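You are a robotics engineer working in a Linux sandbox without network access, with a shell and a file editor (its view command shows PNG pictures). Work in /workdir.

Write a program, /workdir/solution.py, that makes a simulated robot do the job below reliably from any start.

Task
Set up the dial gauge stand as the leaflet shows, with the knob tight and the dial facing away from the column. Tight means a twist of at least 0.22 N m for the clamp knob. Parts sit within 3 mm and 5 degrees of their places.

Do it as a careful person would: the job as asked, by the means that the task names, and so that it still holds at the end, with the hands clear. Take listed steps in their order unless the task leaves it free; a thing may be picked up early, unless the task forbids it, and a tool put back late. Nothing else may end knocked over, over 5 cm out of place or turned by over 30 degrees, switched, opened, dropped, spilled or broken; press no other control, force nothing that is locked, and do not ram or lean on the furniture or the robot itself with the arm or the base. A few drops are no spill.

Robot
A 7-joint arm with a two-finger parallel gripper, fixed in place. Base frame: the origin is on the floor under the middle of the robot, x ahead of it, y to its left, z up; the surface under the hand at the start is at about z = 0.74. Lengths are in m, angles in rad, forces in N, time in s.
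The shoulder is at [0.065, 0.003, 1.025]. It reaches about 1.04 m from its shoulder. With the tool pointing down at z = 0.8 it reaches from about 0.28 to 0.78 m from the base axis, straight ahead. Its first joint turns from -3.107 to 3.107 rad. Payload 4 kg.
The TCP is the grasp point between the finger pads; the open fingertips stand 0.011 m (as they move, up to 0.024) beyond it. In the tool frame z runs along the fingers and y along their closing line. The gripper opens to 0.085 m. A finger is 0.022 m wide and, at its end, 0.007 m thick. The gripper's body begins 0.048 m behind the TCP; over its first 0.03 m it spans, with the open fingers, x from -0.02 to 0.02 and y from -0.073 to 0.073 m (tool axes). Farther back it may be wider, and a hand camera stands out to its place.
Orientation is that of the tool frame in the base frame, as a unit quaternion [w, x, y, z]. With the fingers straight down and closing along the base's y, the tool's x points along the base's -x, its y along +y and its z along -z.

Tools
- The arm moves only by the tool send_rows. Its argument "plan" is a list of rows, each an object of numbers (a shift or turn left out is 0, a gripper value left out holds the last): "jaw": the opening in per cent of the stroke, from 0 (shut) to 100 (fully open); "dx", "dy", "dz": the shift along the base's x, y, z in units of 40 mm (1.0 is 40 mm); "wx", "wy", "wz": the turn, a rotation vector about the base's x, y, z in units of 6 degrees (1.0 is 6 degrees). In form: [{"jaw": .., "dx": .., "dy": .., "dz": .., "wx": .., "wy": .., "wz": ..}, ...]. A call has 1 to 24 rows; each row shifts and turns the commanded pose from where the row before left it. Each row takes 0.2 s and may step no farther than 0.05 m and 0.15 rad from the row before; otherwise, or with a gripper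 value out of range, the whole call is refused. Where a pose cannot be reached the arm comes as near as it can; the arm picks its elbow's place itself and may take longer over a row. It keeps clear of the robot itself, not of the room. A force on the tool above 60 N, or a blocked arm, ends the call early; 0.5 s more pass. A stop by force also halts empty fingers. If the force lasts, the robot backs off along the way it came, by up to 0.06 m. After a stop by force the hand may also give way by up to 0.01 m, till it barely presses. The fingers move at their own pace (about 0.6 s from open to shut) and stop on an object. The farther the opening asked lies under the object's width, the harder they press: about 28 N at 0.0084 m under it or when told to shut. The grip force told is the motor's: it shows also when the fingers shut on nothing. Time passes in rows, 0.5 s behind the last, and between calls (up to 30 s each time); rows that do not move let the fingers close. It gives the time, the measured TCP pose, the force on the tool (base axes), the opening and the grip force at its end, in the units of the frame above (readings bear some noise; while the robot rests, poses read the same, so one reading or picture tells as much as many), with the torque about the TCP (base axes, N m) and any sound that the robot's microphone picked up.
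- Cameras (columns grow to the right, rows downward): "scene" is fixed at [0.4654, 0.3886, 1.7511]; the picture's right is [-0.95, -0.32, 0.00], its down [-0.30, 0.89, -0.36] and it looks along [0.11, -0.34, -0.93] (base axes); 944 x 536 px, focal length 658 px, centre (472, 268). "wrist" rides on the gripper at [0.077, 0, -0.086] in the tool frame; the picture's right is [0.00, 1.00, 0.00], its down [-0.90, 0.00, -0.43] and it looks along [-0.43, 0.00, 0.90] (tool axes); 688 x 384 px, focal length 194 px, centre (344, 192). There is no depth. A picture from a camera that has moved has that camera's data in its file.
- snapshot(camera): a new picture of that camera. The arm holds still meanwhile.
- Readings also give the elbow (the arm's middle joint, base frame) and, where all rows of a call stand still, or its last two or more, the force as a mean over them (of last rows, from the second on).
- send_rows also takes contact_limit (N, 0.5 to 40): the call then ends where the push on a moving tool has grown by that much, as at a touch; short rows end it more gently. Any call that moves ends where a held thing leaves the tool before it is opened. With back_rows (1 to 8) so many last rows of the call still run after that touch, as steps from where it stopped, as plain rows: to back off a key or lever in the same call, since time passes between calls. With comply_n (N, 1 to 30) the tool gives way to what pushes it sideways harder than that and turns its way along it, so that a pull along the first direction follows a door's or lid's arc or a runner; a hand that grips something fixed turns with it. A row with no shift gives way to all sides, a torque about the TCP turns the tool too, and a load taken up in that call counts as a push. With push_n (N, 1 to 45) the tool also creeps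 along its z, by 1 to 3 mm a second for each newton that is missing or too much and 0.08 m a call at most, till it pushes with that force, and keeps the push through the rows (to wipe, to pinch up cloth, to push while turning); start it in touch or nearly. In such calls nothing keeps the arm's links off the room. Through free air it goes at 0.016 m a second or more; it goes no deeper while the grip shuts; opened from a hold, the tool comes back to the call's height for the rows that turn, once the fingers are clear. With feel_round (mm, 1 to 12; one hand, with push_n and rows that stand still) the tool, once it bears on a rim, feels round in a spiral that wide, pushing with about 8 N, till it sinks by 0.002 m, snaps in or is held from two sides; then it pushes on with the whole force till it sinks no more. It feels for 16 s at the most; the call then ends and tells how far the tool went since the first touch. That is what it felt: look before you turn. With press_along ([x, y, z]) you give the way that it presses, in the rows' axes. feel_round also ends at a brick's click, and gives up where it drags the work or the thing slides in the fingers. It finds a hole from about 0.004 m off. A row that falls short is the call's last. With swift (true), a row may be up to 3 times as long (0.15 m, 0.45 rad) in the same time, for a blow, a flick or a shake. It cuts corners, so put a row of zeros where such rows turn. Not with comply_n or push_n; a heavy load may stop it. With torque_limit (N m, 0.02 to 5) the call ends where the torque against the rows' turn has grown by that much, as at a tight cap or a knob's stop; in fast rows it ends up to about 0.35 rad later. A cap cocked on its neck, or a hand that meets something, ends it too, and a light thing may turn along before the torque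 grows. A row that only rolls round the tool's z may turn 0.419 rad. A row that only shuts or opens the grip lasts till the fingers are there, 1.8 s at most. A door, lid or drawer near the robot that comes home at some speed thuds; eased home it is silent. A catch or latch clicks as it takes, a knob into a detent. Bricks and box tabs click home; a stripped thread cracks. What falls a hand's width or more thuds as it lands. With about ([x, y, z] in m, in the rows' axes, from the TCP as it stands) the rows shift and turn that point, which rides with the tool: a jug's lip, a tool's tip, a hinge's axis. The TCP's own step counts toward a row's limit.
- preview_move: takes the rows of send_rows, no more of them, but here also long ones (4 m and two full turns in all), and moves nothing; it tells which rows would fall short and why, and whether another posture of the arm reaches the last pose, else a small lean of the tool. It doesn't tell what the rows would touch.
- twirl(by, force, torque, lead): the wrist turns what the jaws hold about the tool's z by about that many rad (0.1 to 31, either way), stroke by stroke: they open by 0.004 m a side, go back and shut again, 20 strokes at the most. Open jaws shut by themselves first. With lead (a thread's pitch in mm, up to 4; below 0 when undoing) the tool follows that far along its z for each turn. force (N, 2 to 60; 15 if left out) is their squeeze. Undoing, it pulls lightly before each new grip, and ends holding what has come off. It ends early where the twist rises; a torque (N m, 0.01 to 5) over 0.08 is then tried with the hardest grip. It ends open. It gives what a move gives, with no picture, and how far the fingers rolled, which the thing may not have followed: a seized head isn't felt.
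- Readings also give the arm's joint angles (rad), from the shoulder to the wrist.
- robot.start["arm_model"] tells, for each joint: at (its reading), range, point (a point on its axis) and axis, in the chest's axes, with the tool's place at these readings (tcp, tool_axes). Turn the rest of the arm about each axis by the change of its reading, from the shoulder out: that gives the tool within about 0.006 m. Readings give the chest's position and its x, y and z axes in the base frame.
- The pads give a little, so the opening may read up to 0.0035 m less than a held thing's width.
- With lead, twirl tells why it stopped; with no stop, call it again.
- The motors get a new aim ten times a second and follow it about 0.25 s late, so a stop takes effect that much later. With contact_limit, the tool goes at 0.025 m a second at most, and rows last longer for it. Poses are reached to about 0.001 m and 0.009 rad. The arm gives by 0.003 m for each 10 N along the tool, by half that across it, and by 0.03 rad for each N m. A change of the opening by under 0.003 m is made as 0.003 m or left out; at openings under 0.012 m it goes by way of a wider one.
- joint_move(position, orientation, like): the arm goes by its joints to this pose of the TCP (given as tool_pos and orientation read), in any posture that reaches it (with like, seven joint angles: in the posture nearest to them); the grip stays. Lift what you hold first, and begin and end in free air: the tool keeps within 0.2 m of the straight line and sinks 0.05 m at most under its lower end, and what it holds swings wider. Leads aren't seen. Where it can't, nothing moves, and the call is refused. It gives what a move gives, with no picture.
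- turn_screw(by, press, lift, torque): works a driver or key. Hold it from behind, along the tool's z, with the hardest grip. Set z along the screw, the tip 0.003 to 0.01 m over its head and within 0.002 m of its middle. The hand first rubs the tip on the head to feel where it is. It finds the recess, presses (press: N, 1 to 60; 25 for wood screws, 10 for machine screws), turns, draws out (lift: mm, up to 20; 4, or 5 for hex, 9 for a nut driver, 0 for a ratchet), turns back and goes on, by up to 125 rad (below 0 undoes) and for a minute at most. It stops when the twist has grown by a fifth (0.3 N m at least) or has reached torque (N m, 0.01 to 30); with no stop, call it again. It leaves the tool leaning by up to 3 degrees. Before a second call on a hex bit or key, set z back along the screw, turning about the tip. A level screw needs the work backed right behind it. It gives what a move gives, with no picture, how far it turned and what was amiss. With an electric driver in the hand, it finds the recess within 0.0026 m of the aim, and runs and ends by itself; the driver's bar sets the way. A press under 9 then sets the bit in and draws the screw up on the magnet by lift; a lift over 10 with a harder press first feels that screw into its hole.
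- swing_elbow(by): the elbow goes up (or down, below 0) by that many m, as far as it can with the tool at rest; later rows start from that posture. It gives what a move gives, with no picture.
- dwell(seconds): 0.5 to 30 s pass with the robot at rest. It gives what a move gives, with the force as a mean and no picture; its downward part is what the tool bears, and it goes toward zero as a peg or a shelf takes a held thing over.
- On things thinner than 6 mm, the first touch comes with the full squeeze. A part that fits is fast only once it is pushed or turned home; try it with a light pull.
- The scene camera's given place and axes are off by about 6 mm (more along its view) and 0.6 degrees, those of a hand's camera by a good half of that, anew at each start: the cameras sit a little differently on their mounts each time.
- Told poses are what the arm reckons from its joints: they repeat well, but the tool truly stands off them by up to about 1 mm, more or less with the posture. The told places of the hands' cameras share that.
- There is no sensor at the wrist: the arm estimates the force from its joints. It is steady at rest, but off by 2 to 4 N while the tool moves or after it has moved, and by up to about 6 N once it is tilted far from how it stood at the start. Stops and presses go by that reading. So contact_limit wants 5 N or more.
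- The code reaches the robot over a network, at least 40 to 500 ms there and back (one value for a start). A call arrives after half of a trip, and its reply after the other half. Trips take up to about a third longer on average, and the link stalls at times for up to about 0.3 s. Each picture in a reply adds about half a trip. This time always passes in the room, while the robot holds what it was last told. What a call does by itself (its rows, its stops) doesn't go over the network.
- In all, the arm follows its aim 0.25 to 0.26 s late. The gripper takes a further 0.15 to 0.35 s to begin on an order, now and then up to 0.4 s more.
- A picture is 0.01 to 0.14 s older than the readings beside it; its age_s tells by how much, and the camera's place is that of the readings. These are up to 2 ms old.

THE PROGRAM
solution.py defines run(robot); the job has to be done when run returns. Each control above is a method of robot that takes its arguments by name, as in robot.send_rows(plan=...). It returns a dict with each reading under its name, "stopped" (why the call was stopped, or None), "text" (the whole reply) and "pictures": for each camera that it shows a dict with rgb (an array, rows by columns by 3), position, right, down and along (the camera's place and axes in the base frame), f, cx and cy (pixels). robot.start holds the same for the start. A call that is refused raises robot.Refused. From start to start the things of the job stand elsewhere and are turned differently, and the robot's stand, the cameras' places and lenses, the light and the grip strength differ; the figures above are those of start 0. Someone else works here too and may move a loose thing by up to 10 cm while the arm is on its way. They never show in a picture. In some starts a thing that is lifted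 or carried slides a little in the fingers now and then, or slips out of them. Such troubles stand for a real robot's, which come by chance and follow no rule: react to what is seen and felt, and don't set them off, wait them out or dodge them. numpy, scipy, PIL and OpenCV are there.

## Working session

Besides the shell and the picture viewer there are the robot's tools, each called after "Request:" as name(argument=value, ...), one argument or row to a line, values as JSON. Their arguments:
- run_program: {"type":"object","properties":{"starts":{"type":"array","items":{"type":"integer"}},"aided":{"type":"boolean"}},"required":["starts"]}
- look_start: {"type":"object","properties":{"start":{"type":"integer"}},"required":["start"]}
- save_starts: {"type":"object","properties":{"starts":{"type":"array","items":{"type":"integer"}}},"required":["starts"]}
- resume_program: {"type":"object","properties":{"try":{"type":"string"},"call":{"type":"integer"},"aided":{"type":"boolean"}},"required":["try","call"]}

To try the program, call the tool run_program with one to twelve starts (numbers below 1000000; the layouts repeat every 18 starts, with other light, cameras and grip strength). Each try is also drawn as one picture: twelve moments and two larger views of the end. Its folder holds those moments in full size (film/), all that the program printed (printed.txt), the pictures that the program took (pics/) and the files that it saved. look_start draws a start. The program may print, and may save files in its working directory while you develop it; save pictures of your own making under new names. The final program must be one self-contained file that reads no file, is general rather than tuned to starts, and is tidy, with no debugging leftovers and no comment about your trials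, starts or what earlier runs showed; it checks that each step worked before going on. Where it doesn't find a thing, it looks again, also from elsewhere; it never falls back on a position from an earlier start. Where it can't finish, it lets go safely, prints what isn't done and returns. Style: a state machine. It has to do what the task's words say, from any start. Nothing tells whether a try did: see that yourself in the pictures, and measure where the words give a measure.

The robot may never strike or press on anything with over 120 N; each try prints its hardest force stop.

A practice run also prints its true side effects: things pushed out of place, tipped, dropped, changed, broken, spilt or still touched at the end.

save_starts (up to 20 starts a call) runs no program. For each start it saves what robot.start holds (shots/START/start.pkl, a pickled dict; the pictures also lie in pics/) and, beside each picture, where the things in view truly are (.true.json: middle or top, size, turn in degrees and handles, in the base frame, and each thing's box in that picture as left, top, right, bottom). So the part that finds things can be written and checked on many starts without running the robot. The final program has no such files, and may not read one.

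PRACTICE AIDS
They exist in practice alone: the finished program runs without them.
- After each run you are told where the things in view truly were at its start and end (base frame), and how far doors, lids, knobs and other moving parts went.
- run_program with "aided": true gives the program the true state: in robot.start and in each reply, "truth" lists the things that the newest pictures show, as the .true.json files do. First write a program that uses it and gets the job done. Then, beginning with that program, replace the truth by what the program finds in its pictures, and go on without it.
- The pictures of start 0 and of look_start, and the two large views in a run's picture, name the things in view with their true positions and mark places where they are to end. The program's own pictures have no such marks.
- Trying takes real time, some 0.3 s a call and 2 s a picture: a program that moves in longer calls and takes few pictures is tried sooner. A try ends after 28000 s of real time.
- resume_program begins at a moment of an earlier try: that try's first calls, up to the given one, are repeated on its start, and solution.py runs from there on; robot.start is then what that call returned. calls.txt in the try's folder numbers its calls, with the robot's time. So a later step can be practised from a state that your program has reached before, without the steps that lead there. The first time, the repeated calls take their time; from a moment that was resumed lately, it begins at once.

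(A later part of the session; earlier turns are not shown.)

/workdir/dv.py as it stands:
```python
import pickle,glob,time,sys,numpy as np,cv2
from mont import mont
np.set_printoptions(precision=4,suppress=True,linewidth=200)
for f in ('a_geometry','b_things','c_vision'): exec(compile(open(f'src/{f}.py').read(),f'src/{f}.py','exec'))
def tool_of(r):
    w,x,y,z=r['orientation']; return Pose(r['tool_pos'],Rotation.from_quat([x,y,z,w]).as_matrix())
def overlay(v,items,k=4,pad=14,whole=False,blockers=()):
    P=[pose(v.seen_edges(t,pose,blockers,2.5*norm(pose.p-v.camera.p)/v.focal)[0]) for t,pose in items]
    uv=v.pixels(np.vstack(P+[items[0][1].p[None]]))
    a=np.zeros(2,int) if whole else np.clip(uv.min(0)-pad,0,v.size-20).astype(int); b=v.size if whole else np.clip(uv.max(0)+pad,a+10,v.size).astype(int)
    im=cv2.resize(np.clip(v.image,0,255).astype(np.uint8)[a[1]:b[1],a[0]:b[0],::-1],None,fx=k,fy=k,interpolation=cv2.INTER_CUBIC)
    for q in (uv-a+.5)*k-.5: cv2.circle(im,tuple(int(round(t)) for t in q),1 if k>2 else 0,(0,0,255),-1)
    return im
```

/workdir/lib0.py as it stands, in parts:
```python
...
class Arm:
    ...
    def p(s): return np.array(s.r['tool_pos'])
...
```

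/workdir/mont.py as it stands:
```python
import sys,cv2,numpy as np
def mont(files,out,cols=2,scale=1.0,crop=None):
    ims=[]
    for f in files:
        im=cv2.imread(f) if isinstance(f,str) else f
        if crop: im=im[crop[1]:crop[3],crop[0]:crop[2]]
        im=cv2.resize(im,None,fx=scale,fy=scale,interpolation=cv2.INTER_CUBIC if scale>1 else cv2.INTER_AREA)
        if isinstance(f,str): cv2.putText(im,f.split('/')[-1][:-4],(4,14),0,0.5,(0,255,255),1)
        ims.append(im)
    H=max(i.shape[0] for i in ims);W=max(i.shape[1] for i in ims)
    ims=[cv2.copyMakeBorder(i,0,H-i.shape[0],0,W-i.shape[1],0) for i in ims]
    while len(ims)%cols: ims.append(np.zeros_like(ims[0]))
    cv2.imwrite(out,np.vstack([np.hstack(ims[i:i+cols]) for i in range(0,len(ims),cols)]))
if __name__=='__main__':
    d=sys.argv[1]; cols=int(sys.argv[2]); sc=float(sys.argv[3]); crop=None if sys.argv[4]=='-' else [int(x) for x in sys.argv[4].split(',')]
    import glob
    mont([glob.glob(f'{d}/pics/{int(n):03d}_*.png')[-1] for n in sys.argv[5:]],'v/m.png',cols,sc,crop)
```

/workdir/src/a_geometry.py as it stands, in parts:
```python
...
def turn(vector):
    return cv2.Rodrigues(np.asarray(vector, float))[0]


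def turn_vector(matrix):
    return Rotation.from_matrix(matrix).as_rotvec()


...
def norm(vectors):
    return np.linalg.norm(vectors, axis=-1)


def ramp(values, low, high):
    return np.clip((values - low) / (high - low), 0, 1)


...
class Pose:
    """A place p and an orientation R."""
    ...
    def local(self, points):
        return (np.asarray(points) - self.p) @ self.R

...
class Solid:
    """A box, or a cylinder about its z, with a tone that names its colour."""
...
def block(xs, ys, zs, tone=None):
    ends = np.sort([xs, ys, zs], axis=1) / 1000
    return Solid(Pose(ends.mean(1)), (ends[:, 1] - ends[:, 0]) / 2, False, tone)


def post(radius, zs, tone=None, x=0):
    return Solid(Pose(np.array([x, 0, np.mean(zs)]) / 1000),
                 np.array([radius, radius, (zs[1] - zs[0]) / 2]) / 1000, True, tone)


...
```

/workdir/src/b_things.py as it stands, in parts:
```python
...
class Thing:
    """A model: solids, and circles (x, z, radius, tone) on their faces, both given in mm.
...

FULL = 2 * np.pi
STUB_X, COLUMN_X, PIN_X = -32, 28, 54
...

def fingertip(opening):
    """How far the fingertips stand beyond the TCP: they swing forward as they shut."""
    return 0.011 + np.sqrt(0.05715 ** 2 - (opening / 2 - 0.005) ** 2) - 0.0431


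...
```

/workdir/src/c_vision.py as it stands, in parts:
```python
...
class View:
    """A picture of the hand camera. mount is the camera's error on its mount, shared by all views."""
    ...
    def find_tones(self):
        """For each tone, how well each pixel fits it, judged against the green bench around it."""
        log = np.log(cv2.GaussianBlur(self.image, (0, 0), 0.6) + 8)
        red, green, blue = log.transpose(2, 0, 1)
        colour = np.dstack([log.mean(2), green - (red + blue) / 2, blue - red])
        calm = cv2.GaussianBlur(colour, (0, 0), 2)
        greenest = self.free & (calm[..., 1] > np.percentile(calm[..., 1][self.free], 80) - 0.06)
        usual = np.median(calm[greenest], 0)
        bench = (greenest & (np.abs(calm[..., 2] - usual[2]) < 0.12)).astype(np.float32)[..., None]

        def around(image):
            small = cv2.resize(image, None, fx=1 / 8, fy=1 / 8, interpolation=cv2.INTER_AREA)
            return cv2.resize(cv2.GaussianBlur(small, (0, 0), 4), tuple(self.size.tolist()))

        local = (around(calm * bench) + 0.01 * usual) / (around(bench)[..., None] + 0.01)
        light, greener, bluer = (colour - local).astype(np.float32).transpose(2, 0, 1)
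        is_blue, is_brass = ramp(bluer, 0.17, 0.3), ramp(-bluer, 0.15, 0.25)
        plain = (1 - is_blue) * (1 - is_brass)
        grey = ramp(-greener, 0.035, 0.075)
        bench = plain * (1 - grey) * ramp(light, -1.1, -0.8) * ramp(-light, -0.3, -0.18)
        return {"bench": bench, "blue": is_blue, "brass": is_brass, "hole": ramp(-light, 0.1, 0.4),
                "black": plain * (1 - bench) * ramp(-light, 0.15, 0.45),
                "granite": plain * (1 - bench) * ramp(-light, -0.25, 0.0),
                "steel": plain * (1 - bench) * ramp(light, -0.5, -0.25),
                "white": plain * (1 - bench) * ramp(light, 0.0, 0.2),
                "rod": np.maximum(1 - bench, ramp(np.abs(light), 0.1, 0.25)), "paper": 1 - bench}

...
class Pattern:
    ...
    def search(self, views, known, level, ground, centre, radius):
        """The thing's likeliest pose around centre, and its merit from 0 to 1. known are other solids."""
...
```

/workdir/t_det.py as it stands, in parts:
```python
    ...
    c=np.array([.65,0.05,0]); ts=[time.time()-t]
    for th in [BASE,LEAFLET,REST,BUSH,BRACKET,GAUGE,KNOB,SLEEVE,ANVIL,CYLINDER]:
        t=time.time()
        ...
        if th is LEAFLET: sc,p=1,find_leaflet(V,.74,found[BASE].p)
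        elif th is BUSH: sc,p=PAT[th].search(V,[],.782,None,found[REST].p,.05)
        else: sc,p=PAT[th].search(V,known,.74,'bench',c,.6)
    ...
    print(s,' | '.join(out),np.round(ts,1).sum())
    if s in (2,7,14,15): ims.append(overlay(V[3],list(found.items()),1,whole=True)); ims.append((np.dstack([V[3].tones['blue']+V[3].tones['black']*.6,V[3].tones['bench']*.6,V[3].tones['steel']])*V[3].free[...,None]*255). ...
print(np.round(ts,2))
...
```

View /workdir/v/m.png

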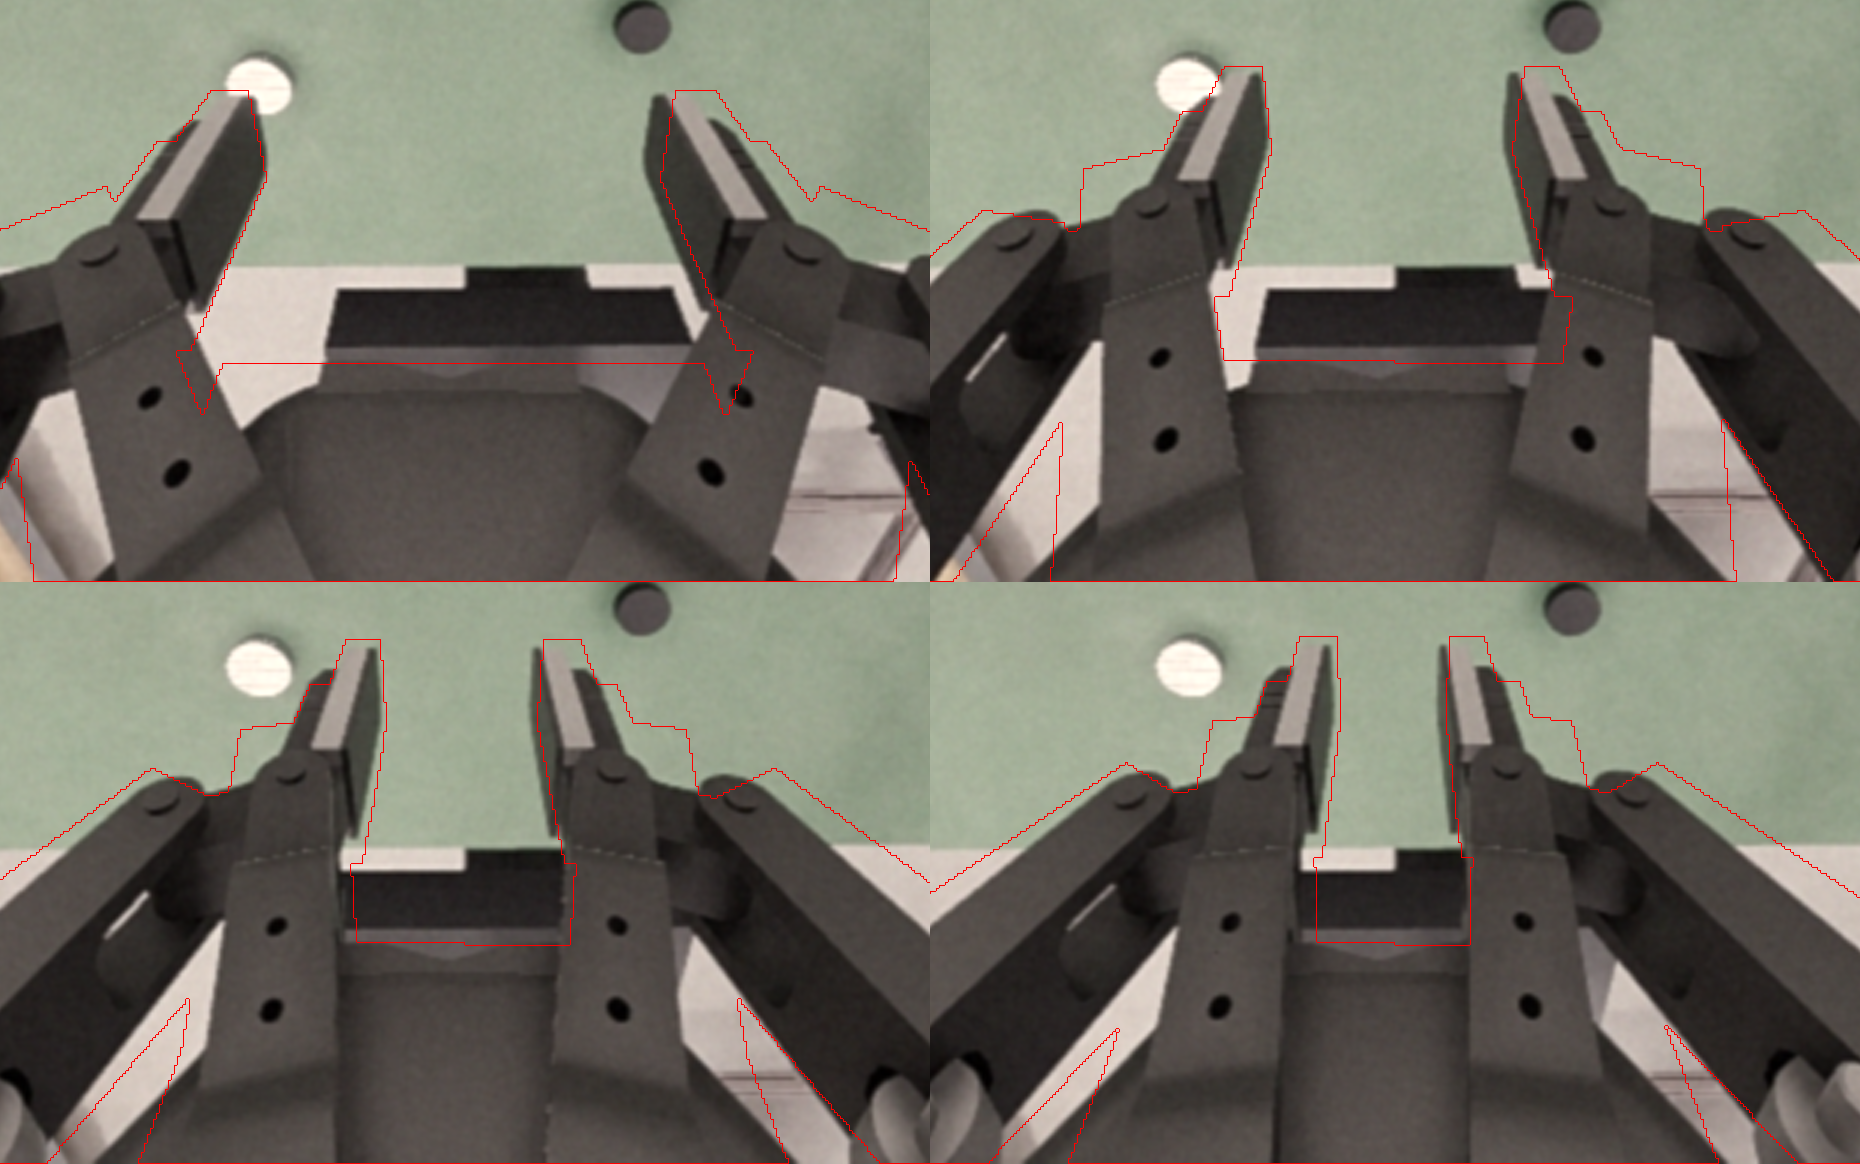

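```bash
cd /workdir; python -c "
import pickle
L=pickle.load(open('runs/006_start1/log.pkl','rb'))
for t in L[0][3]: print(t)
"; cat runs/006_start1/calls.txt | head -12; df -h /workdir | tail -1; python t_det.py 2>&1 | tail -16
```

```text
{'name': 'grooved anvil', 'centre': [0.588, -0.075, 0.747], 'size': [0.044, 0.044, 0.014], 'yaw': -8.0, 'tilt': 0, 'foot_top_z': [0.74, 0.754]}
{'name': 'setting cylinder', 'centre': [0.533, 0.081, 0.75], 'size': [0.025, 0.025, 0.02], 'yaw': -95.0, 'tilt': 0, 'foot_top_z': [0.74, 0.76]}
{'name': 'height sleeve', 'centre': [0.628, 0.214, 0.766], 'size': [0.032, 0.032, 0.052], 'yaw': 84.0, 'tilt': 0, 'foot_top_z': [0.74, 0.792]}
{'name': 'gauge bracket', 'centre': [0.691, 0.269, 0.751], 'size': [0.036, 0.114, 0.022], 'yaw': 12.0, 'tilt': 0, 'foot_top_z': [0.74, 0.762]}
{'name': 'flanged bush', 'centre': [0.741, -0.157, 0.796], 'size': [0.022, 0.022, 0.028], 'yaw': -86.0, 'tilt': 0, 'foot_top_z': [0.782, 0.81]}
{'name': 'dial gauge', 'centre': [0.622, -0.164, 0.75], 'size': [0.056, 0.02, 0.117], 'yaw': -72.0, 'tilt': 90, 'foot_top_z': [0.74, 0.76]}
{'name': 'clamp knob', 'centre': [0.67, -0.098, 0.751], 'size': [0.036, 0.036, 0.022], 'yaw': -89.0, 'tilt': 0, 'foot_top_z': [0.74, 0.762]}
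{'name': 'granite stand base', 'centre': [0.685, 0.04, 0.8], 'size': [0.15, 0.14, 0.121], 'yaw': -90.0, 'tilt': 0, 'foot_top_z': [0.74, 0.861]}
{'name': 'gauge rest', 'centre': [0.743, -0.187, 0.767], 'size': [0.1, 0.044, 0.054], 'yaw': -86.0, 'tilt': 0, 'foot_top_z': [0.74, 0.794]}
{'name': 'gauge stand leaflet', 'centre': [0.919, 0.154, 0.873], 'size': [0.42, 0.193, 0.265], 'yaw': -79.0, 'tilt': 0, 'foot_top_z': [0.74, 1.005]}
1 8.0 s joint_move
2 8.0 s snapshot
3 9.1 s send_rows
4 10.4 s send_rows
5 12.0 s send_rows
6 12.2 s snapshot
7 15.9 s send_rows
8 16.0 s snapshot
9 17.6 s send_rows
10 17.7 s snapshot
11 20.1 s send_rows
12 20.1 s snapshot
/dev/vda        252G  1.7G   80G   3% /
[ 0.0771 -0.0002 -0.0865] [-0.0018  0.0003 -0.0018]
[ 0.0775 -0.0001 -0.0861] [-0.0024 -0.001   0.0006]
pat 0.15837597846984863
2  base 0.55 1/91 | aflet 1.00 -1/-0 |  rest 0.50 1/-180 |  bush 0.39 2 | acket 0.61 2/90 | gauge 0.72 1/-89 |  knob 0.70 1 | leeve 0.61 1 | anvil 0.86 2 | inder 0.75 2 10.9
3  base 0.51 3/90 | aflet 1.00 -1/2 |  rest 0.55 237/91 |  bush none | acket 0.68 3/90 | gauge 0.50 4/-90 |  knob 0.55 1 | leeve 0.55 1 | anvil 0.87 5 | inder 0.70 3 10.3
4  base 0.51 1/90 | aflet 1.00 -1/-0 |  rest 0.56 0/-180 |  bush 0.54 2 | acket 0.57 1/93 | gauge 0.62 0/-90 |  knob 0.74 0 | leeve 0.55 3 | anvil 0.67 2 | inder 0.60 3 9.4
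5  base 0.61 3/89 | aflet 1.00 -1/1 |  rest 0.62 7/180 |  bush 0.42 7 | acket 0.53 7/90 | gauge 0.57 4/-90 |  knob 0.56 5 | leeve 0.53 3 | anvil 0.80 5 | inder 0.79 4 9.100000000000001
7  base 0.47 4/89 | aflet 1.00 -1/-8 |  rest 0.45 3/180 |  bush 0.61 3 | acket 0.57 6/90 | gauge 0.53 2/-89 |  knob 0.78 2 | leeve 0.52 3 | anvil 0.64 0 | inder 0.55 4 10.399999999999999
9  base 0.67 3/90 | aflet 1.00 -1/1 |  rest 0.70 5/-179 |  bush 0.50 3 | acket 0.65 3/91 | gauge 0.61 3/-88 |  knob 0.69 4 | leeve 0.56 4 | anvil 0.76 5 | inder 0.71 5 10.000000000000002
11  base 0.55 3/90 | aflet 1.00 -1/-1 |  rest 0.53 2/180 |  bush 0.49 4 | acket 0.63 1/90 | gauge 0.51 2/-87 |  knob 0.85 2 | leeve 0.53 2 | anvil 0.73 2 | inder 0.61 1 9.100000000000001
12  base 0.69 3/90 | aflet 1.00 -1/-3 |  rest 0.61 251/111 |  bush none | acket 0.84 3/90 | gauge 0.63 3/-90 |  knob 0.53 4 | leeve 0.67 3 | anvil 0.78 4 | inder 0.90 3 10.1
13  base 0.48 9/92 | aflet 1.00 -1/-0 |  rest 0.57 17/180 |  bush 0.44 6 | acket 0.52 6/90 | gauge 0.53 7/-90 |  knob 0.56 7 | leeve 0.51 8 | anvil 0.66 6 | inder 0.67 11 9.8
14  base 0.54 3/-90 | aflet 1.00 -1/11 |  rest 0.44 424/-162 |  bush none | acket 0.86 7/90 | gauge 0.62 6/-91 |  knob 0.68 5 | leeve 0.70 5 | anvil 0.83 6 | inder 0.79 7 12.199999999999998
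15  base 0.70 5/90 | aflet 1.00 -1/3 |  rest 0.69 7/-180 |  bush 0.60 7 | acket 0.74 5/89 | gauge 0.61 7/-90 |  knob 0.78 5 | leeve 0.73 6 | anvil 0.85 6 | inder 0.76 7 11.9
16  base 0.77 2/91 | aflet 1.00 -1/-2 |  rest 0.76 1/180 |  bush 0.64 2 | acket 0.89 1/90 | gauge 0.63 2/-89 |  knob 0.81 2 | leeve 0.75 2 | anvil 0.95 2 | inder 0.97 2 9.600000000000001
[0.21 1.62 1.38 2.1  0.07 0.94 2.07 0.23 0.41 0.28 0.28]
```

View /workdir/v/m.png

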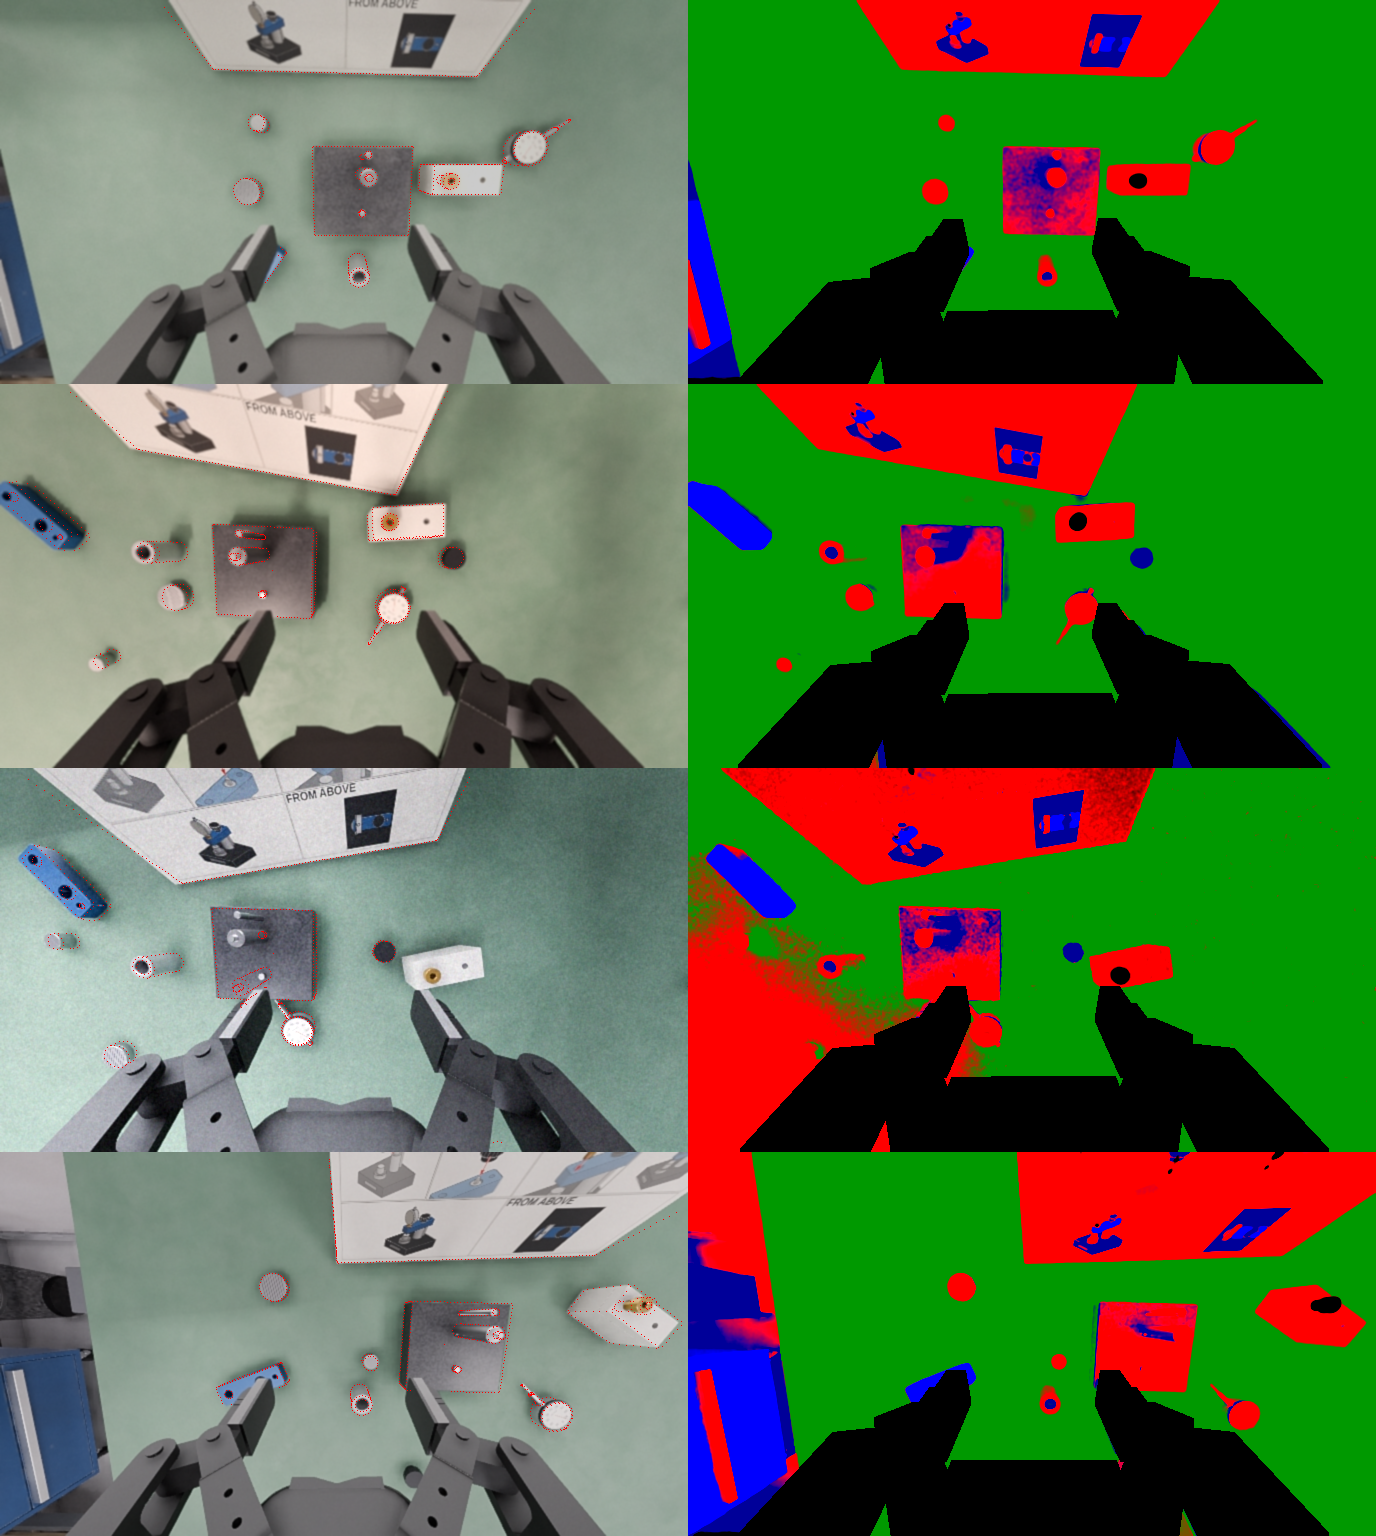

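```bash
cd /workdir; python - <<'E'
s=open('src/c_vision.py').read()
i=s.index('        greenest = self.free'); j=s.index('        def around(image)')
s=s[:i]+'''        neutral = np.median(calm[..., 1][~self.free])
        green = max(np.percentile(calm[..., 1][self.free], 75) - neutral, 0.04)
        greenest = self.free & (calm[..., 1] > neutral + 0.45 * green)
        usual = np.median(calm[greenest], 0) if greenest.any() else np.array([5, neutral + green, 0])
        bench = (greenest & (np.abs(calm[..., 2] - usual[2]) < 0.12)).astype(np.float32)[..., None]

'''+s[j:]
s=s.replace("grey = ramp(-greener, 0.035, 0.075)","grey = ramp(-greener / np.maximum(local[..., 1] - neutral, 0.04), 0.3, 0.62).astype(np.float32)")
s=s.replace("return cv2.resize(cv2.GaussianBlur(small, (0, 0), 4), tuple(self.size.tolist()))","return cv2.resize(cv2.GaussianBlur(small, (0, 0), 3), tuple(self.size.tolist()))")
open('src/c_vision.py','w').write(s)
s=open('t_det.py').read()
s=s.replace("[BASE,LEAFLET,REST,BUSH,","[BASE,LEAFLET,BUSH,REST,").replace("sc,p=PAT[th].search(V,[],.782,None,found[REST].p,.05)","sc,p=PAT[th].search(V,known,.782,None,c,.6)\n        elif th is REST: sc,p=PAT[th].search(V,known,.74,'bench',found[BUSH].p,.05)").replace("(2,7,14,15)","(3,12,14,13)")
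open('t_det.py','w').write(s)
E
python t_det.py 2>&1 | tail -13
```

```text
2  base 0.53 1/91 | aflet 1.00 -1/-0 |  bush 0.40 2 |  rest 0.60 1/-180 | acket 0.61 2/90 | gauge 0.72 1/-89 |  knob 0.70 1 | leeve 0.61 1 | anvil 0.88 2 | inder 0.77 2 9.600000000000001
3  base 0.50 3/90 | aflet 1.00 -1/2 |  bush 0.46 462 |  rest none | acket 0.68 3/90 | gauge 0.51 4/-90 |  knob 0.52 1 | leeve 0.55 1 | anvil 0.88 5 | inder 0.68 3 9.5
4  base 0.49 1/90 | aflet 1.00 -1/-0 |  bush 0.55 4 |  rest 0.69 0/-180 | acket 0.57 1/93 | gauge 0.61 0/-90 |  knob 0.74 0 | leeve 0.55 3 | anvil 0.67 2 | inder 0.60 3 8.4
5  base 0.58 3/89 | aflet 1.00 -1/1 |  bush 0.42 6 |  rest 0.81 7/180 | acket 0.54 7/90 | gauge 0.57 4/-90 |  knob 0.54 5 | leeve 0.53 3 | anvil 0.81 5 | inder 0.79 4 8.5
7  base 0.49 2/90 | aflet 1.00 -1/-8 |  bush 0.64 3 |  rest 0.58 3/180 | acket 0.60 6/90 | gauge 0.54 2/-89 |  knob 0.78 2 | leeve 0.52 3 | anvil 0.64 0 | inder 0.55 4 9.2
9  base 0.65 3/90 | aflet 1.00 -1/1 |  bush 0.50 3 |  rest 0.90 5/-179 | acket 0.65 3/91 | gauge 0.62 3/-88 |  knob 0.70 4 | leeve 0.59 4 | anvil 0.77 5 | inder 0.76 5 9.000000000000002
11  base 0.52 3/90 | aflet 1.00 -1/-1 |  bush 0.50 4 |  rest 0.63 2/180 | acket 0.63 1/90 | gauge 0.50 2/-87 |  knob 0.87 2 | leeve 0.53 4 | anvil 0.73 2 | inder 0.62 1 9.200000000000001
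12  base 0.67 3/90 | aflet 1.00 -1/-3 |  bush 0.69 3 |  rest 0.85 3/180 | acket 0.83 3/90 | gauge 0.63 3/-90 |  knob 0.53 4 | leeve 0.67 3 | anvil 0.77 4 | inder 0.91 3 9.899999999999999
13  base 0.47 9/92 | aflet 1.00 -1/-0 |  bush 0.45 6 |  rest 0.66 7/-179 | acket 0.52 6/90 | gauge 0.54 7/-90 |  knob 0.56 7 | leeve 0.51 8 | anvil 0.66 6 | inder 0.67 11 9.8
14  base 0.58 3/90 | aflet 1.00 -1/11 |  bush 0.61 3 |  rest 0.74 4/-180 | acket 0.88 7/90 | gauge 0.64 6/-91 |  knob 0.76 5 | leeve 0.72 5 | anvil 0.77 6 | inder 0.84 7 8.600000000000001
15  base 0.69 5/90 | aflet 1.00 -1/3 |  bush 0.59 7 |  rest 0.85 7/-180 | acket 0.74 5/89 | gauge 0.61 7/-90 |  knob 0.79 5 | leeve 0.73 6 | anvil 0.84 6 | inder 0.76 7 10.7
16  base 0.76 2/91 | aflet 1.00 -1/-2 |  bush 0.63 2 |  rest 0.95 1/180 | acket 0.89 1/90 | gauge 0.63 2/-89 |  knob 0.77 2 | leeve 0.75 2 | anvil 0.95 2 | inder 0.97 2 8.500000000000002
[0.23 1.7  1.46 0.19 0.32 1.02 2.43 0.24 0.45 0.34 0.33]
```

View /workdir/v/m.png

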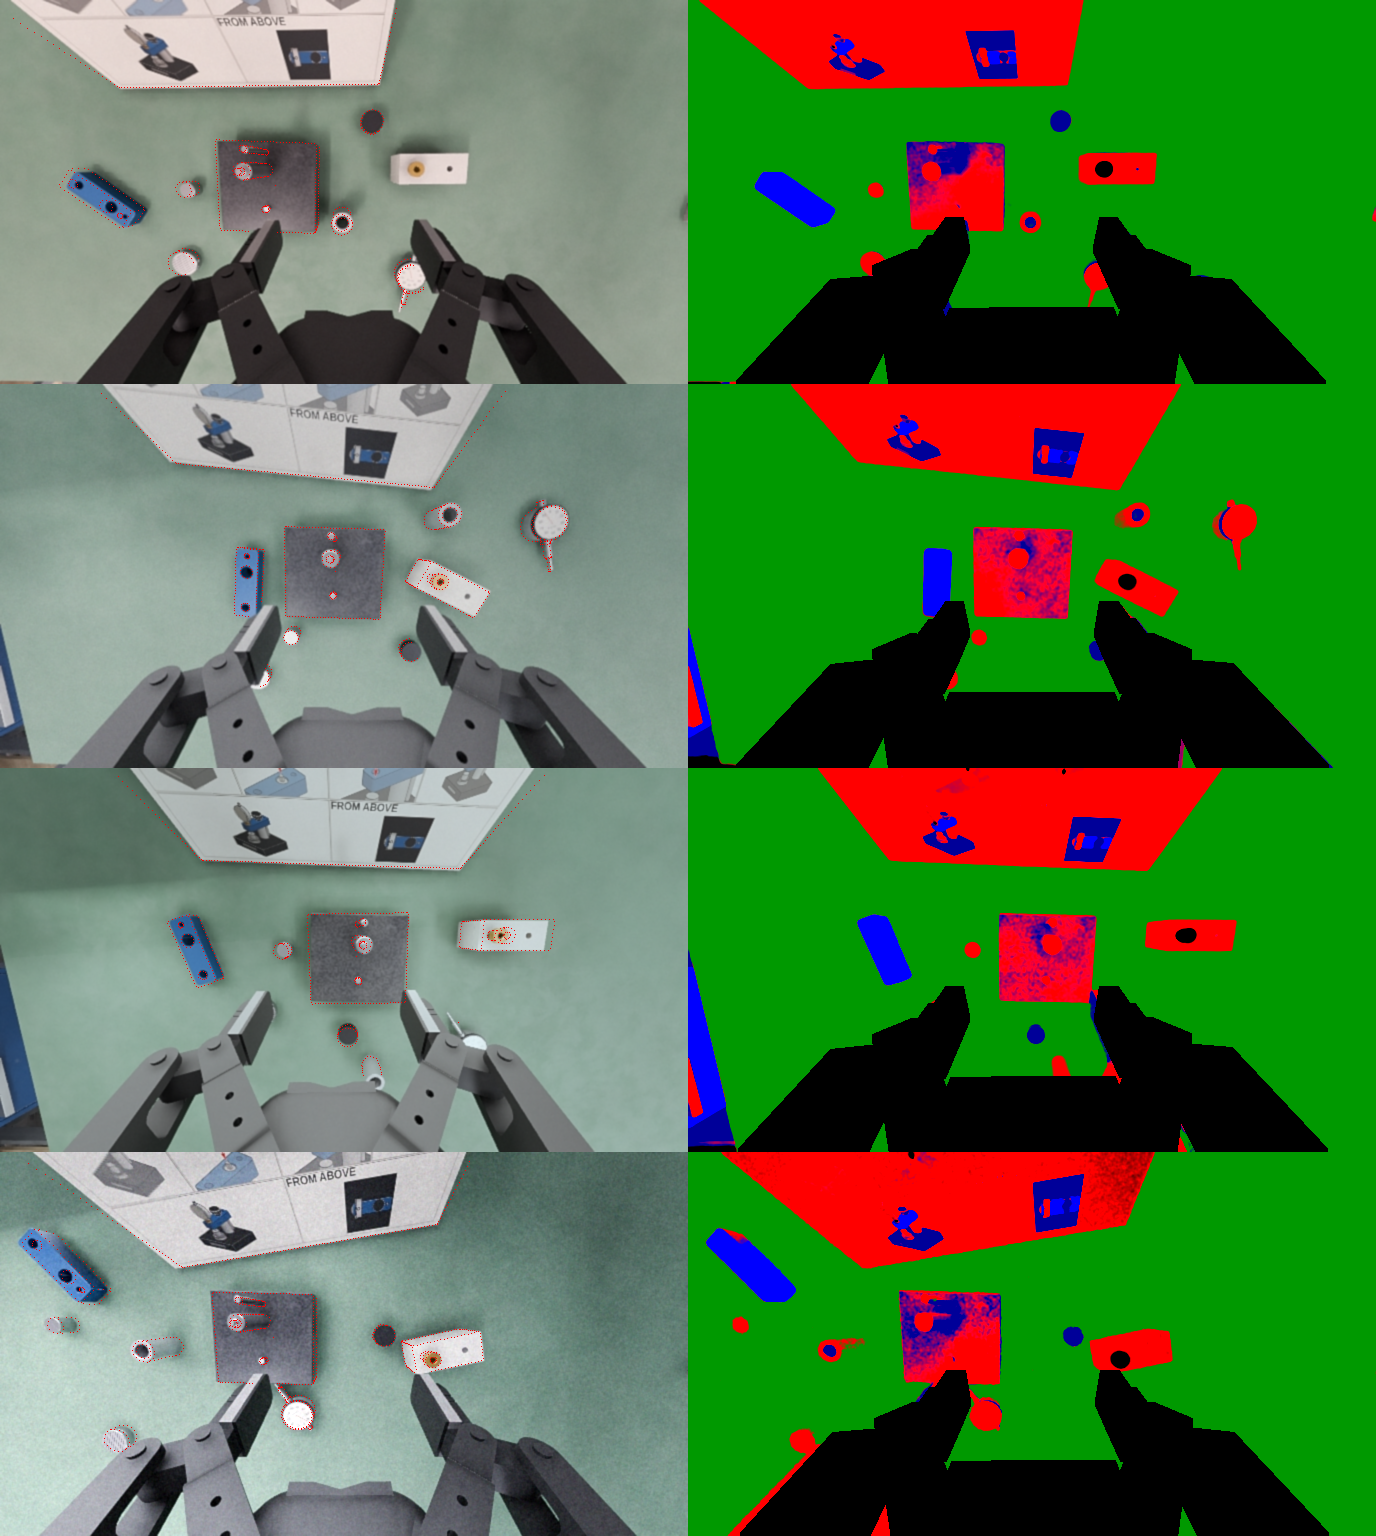

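```bash
cd /workdir; sed -i "s/search(V,known,.782,None,c,.6)/search(V,known,.782,'white',c,.6)/" t_det.py; python t_det.py 2>&1 | tail -13 | cut -d'|' -f1,3,4
python - <<'E'
s=open('src/b_things.py').read()
i=s.index('FULL = 2'); j=s.index('def fingertip')
s=s[:i]+'''class Part(Thing):
    """A thing to be fitted. All figures are in mm.

    seat is its place (x, z) on the base and entry how far above that it first engages. The fingers
    take it by its width at one of the holds (x, z), with their tips one of the depths beyond that.
    """

    def __init__(self, name, solids, circles=(), period=0.0, *, seat, entry, width, holds, depths, axes=np.eye(3)):
        super().__init__(name, solids, circles, period)
        self.seat = Pose(np.array([seat[0], 0, seat[1]]) / 1000, axes)
        self.entry, self.width, self.depths = entry / 1000, width / 1000, np.array(depths) / 1000
        self.holds = [np.array([x, 0, z]) / 1000 for x, z in holds]


FULL = 2 * np.pi
STUB_X, COLUMN_X, PIN_X = -32, 28, 54

BASE = Thing("granite base", [
    block((-69.7, 69.7), (-75, 75), (3, 39.6), "granite"), post(5, (39.6, 47.2), "steel", STUB_X),
    post(10, (39.6, 112.2), "steel", COLUMN_X), post(4, (112.2, 120.3), "steel", COLUMN_X),
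    post(4, (39.6, 107.2), "steel", PIN_X)], period=FULL)
REST = Thing("gauge rest", [block((-50, 50), (-22, 22), (0, 54), "white")], period=np.pi)
LEAFLET = Thing("leaflet", [Solid(Pose([0.0491, 0, 0.1322], turn(0.349 * Y)), [0.001, 0.21, 0.141],
                                  False, "paper")], period=FULL)
ANVIL = Part("grooved anvil", [post(22, (0, 13.1), "steel")],
             seat=(STUB_X, 40), entry=8, width=44, holds=[(0, 7)], depths=(4.5, 3, 1.5, 0, -1.5))
CYLINDER = Part("setting cylinder", [post(12.5, (0, 19.6), "steel")],
                seat=(STUB_X, 54), entry=0, width=25, holds=[(0, 10)], depths=(6.5, 4, 2, 0))
SLEEVE = Part("height sleeve", [post(16, (0, 51.8), "steel")], [(0, z, 10.4, "hole") for z in (0, 51.8)],
              seat=(COLUMN_X, 40), entry=73, width=32, holds=[(0, 36), (0, 26)], depths=(12, 8, 4))
BRACKET = Part("gauge bracket", [block((-76, 38), (-18, 18), (0, 21.6), "blue")],
               [(x, z, r, "hole") for x, r in ((0, 10.3), (26, 4.2), (-60, 7.1)) for z in (0, 21.6)], FULL,
               seat=(COLUMN_X, 92), entry=21, width=36, holds=[(x, 11) for x in (-8, -20, 8, -35, -50)],
               depths=(7.5, 5, 2.5))
KNOB = Part("clamp knob", [post(17.3, (9, 21.8), "black"), post(11.5, (0, 9), "black")],
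            seat=(COLUMN_X, 114), entry=7, width=36, holds=[(0, 15.5)], depths=(9, 6))
BUSH = Part("flanged bush", [post(11, (20, 27.8), "brass"), post(7, (0, 20), "brass")], [(0, 27.8, 4.5, "hole")],
            seat=(STUB_X, 94), entry=20, width=22, holds=[(0, 24)], depths=(2, 0.5, -1))
GAUGE = Part("dial gauge", [
    post(27.6, (0, 19.7), "white"), rod(4, (20, 55.5), 9.5, "rod"), rod(1.5, (55.5, 80), 9.5, "rod"),
    rod(4, (-37, -20), 9.5, "rod"), rod(6, (20, 32), 9.5, "rod")], [(0, 19.7, 25.4, "white")], FULL,
    seat=(STUB_X + 9.5, 154), entry=23.5, width=55.4, holds=[(0, 10)], depths=(7, 5, 3, 1),
    axes=np.array([-Z, -Y, -X]).T)
PARTS = [ANVIL, CYLINDER, SLEEVE, BRACKET, KNOB, BUSH, GAUGE]


'''+s[j:]
open('src/b_things.py','w').write(s)
E
cat > src/d_arm.py <<'E'
# ---------------------------------------------------------------------------- the arm

class Arm:
    """The robot's controls in terms of poses, and a model of its joints with the elbow up."""

    def __init__(self, robot):
        self.robot, self.reading = robot, robot.start
        model = robot.start["arm_model"]
        points = np.array(model["point"] + [model["tcp"]]) + robot.start["chest position"]
        self.shoulder = np.r_[points[0, :2], points[1, 2]]
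        self.links = norm(np.diff(points[1::2], axis=0))
        self.mount = np.zeros(6)

    @property
    def tool(self):
        return Pose(self.reading["tool_pos"], Rotation.from_quat(np.roll(self.reading["orientation"], -1)).as_matrix())

    @property
    def opening(self):
        return self.reading["width"]

    @property
    def force(self):
        return np.array(self.reading["force"])

    def tool_at(self, joints):
        upper = turn(joints[0] * Z) @ turn(joints[1] * Y)
        fore = upper @ turn(-joints[2] * Z) @ turn(joints[3] * Y)
        hand = fore @ turn(-joints[4] * Z) @ turn(joints[5] * Y) @ turn((np.pi - joints[6]) * Z)
        return Pose(self.shoulder + self.links @ [upper[:, 2], fore[:, 2], hand[:, 2]], hand)

    def joints_for(self, tool):
        upper, fore, hand = self.links
        wrist = tool.p - hand * tool.R[:, 2] - self.shoulder
        elbow = np.arccos(np.clip((wrist @ wrist - upper ** 2 - fore ** 2) / (2 * upper * fore), -1, 1))
        swing = np.arctan2(wrist[1], wrist[0])
        lift = np.arctan2(norm(wrist[:2]), wrist[2]) - np.arctan2(fore * np.sin(elbow), upper + fore * np.cos(elbow))
        rest = (turn(swing * Z) @ turn((lift + elbow) * Y)).T @ tool.R @ turn(np.pi * Z)
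        side = 1 if rest[0, 2] >= 0 else -1
        return np.array([swing, lift, 0, elbow, -np.arctan2(side * rest[1, 2], side * rest[0, 2]),
                         side * np.arccos(np.clip(rest[2, 2], -1, 1)),
                         -np.arctan2(side * rest[2, 1], -side * rest[2, 0])])

    def strain(self, tool):
        """How awkward the pose is for the arm: near 0 at ease, infinite out of reach."""
        _, _, _, elbow, _, bend, roll = np.abs(self.joints_for(tool))
        if not (0.4 < elbow < 2.45 and 0.25 < bend < 1.97 and roll < 2.85):
            return np.inf
        return ramp(-elbow, -0.7, -0.4) + ramp(-bend, -0.6, -0.25) + 0.1 * roll + ramp(roll, 2.4, 2.85)

    def swing_path(self, joints, goal):
        """The poses that the tool passes when the arm goes by its joints."""
        last = self.joints_for(goal)
        count = 3 + int(np.abs(last - joints).max() / 0.15 + norm(self.tool_at(joints).p - goal.p) / 0.025)
        return [self.tool_at(each) for each in np.linspace(joints, last, count)]

    def do(self, control, **arguments):
        """Run a control; tell whether it ran to its end."""
        self.reading = getattr(self.robot, control)(**arguments)
        return not self.reading["stopped"]

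    def swing(self, goal):
        return self.do("joint_move", position=goal.p.tolist(), like=self.joints_for(goal).tolist(),
                       orientation=np.roll(Rotation.from_matrix(goal.R).as_quat(), 1).tolist())

    def shift(self, by, spin=np.zeros(3), step=0.025, **options):
        """Shift and turn the tool in rows of at most step; tell whether it went all the way."""
        count = int(max(norm(by) / step, norm(spin) / 0.1)) + 1
        row = dict(zip(("dx", "dy", "dz", "wx", "wy", "wz"), (np.r_[by / 0.04, np.degrees(spin) / 6] / count).tolist()))
        return all(self.do("send_rows", plan=[row] * min(24, count - done), **options) for done in range(0, count, 24))

    def move(self, goal, **options):
        tool = self.tool
        return self.shift(goal.p - tool.p, turn_vector(goal.R @ tool.R.T), **options)

    def settle(self, goal, within=0.0003):
        """Correct the tool's pose till it reads as goal: the joints stick a little."""
        for _ in range(5):
            tool = self.tool
            if norm((goal.p - tool.p) * [1, 1, 0.4]) < within and norm(turn_vector(goal.R @ tool.R.T)) < 20 * within:
                return
            self.move(goal)

    def grip(self, opening):
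        self.do("send_rows", plan=[{"jaw": float(np.clip(opening / 0.085 * 100, 0, 100))}])

    def look(self):
        return View(self.robot.snapshot(camera="wrist")["pictures"]["wrist"], self.mount, self.tool, self.opening)


E
cat > t_kin.py <<'E'
from dv import *
exec(open('src/d_arm.py').read())
class R: start=pickle.load(open('shots/0/start.pkl','rb'))
a=Arm(R); print(a.shoulder,a.links)
for r in [R.start]+[l[1] for l in pickle.load(open('runs/006_start1/log.pkl','rb'))[::3]]+[l[1] for l in pickle.load(open('runs/007_start0/log.pkl','rb'))[-2:]]:
    a.reading=r; t=a.tool_at(np.array(r['joint angles'])); q=a.joints_for(a.tool); u=a.tool_at(q)
    print((t.p-a.tool.p).round(3),norm(turn_vector(t.R@a.tool.R.T)).round(3),norm(u.p-a.tool.p).round(4),norm(turn_vector(u.R@a.tool.R.T)).round(4),q.round(2),r['joint angles'])
E
python t_kin.py
```

```text
2  base 0.53 1/91 |  bush 0.37 2 |  rest 0.60 1/-180 
3  base 0.50 3/90 |  bush 0.35 3 |  rest 0.57 1/-180 
4  base 0.49 1/90 |  bush 0.56 4 |  rest 0.69 0/-180 
5  base 0.58 3/89 |  bush 0.38 1 |  rest 0.80 7/180 
7  base 0.49 2/90 |  bush 0.64 3 |  rest 0.58 3/180 
9  base 0.65 3/90 |  bush 0.40 2 |  rest 0.88 5/-179 
11  base 0.52 3/90 |  bush 0.48 4 |  rest 0.63 2/180 
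12  base 0.67 3/90 |  bush 0.57 3 |  rest 0.85 3/180 
13  base 0.47 9/92 |  bush 0.44 6 |  rest 0.66 7/-179 
14  base 0.58 3/90 |  bush 0.57 3 |  rest 0.74 4/-180 
15  base 0.69 5/90 |  bush 0.53 7 |  rest 0.85 7/-180 
16  base 0.76 2/91 |  bush 0.57 2 |  rest 0.95 1/180 
[0.24 1.64 1.49 0.17 0.29 0.92 2.18 0.23 0.43 0.31 0.32]
[0.0599 0.0001 1.0249] [0.4209 0.3144 0.3095]
[-0.003 -0.013 -0.008] 0.003 0.0 0.0 [-0.11  0.21  0.    1.45 -0.    1.48 -3.04] [2.133, -0.749, 1.353, 1.478, 0.749, 1.784, 2.48]
[ 0.    -0.002  0.   ] 0.002 0.0 0.0 [ 0.08  0.47  0.    1.39  0.    1.28 -0.09] [0.098, 0.468, 0.03, 1.395, -0.012, 1.278, -0.07]
[ 0.001 -0.    -0.001] 0.001 0.0 0.0 [0.36 1.04 0.   0.78 0.46 1.52 1.13] [0.333, 1.045, -0.079, 0.775, 0.525, 1.532, 1.11]
[-0.007  0.001  0.009] 0.002 0.0 0.0 [ 0.06  0.89  0.    0.98  0.    1.28 -1.63] [0.412, 1.002, 0.925, 1.002, -0.744, 1.438, -1.232]
[-0.002 -0.001  0.003] 0.002 0.0 0.0 [-0.3   0.83  0.    1.48 -0.41  0.37  0.64] [-0.145, 0.84, 0.267, 1.492, -0.82, 0.463, 0.955]
[-0.005  0.001  0.007] 0.001 0.0 0.0 [-0.26  0.91  0.    1.32  0.    0.91 -1.31] [0.113, 1.009, 0.749, 1.342, -0.716, 1.063, -0.824]
[-0.002 -0.     0.003] 0.002 0.0 0.0 [-0.16  0.9   0.    1.19  0.    1.05  0.16] [-0.019, 0.909, 0.298, 1.197, -0.267, 1.075, 0.337]
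[-0.005 -0.     0.005] 0.001 0.0 0.0 [-0.11  0.83  0.    1.53 -0.    0.78 -1.46] [0.202, 0.878, 0.55, 1.55, -0.555, 0.871, -1.021]
[ 0.003 -0.002 -0.003] 0.002 0.0 0.0 [0.14 0.74 0.   1.74 0.01 0.66 1.43] [-0.065, 0.77, -0.314, 1.73, 0.353, 0.695, 1.133]
[ 0.002 -0.    -0.002] 0.001 0.0 0.0 [ 0.33  0.91  0.    1.2  -0.    1.03  1.24] [0.232, 0.929, -0.211, 1.192, 0.192, 1.042, 1.115]
[ 0.     0.    -0.002] 0.001 0.0 0.0 [0.38 1.13 0.   0.77 0.   1.23 1.19] [0.337, 1.14, -0.14, 0.771, 0.136, 1.232, 1.131]
[-0.004 -0.004  0.002] 0.003 0.0 0.0 [ 0.56  0.26  0.    1.57 -1.19 -0.61  1.11] [0.929, 0.272, 0.492, 1.576, 1.93, 0.476, -2.115]
[ 0.012  0.009 -0.009] 0.002 0.0 0.0 [ 0.56  0.26  0.    1.56 -1.2  -0.61 -0.44] [-0.253, 0.801, -1.651, 1.532, 2.347, 1.351, -3.054]
```

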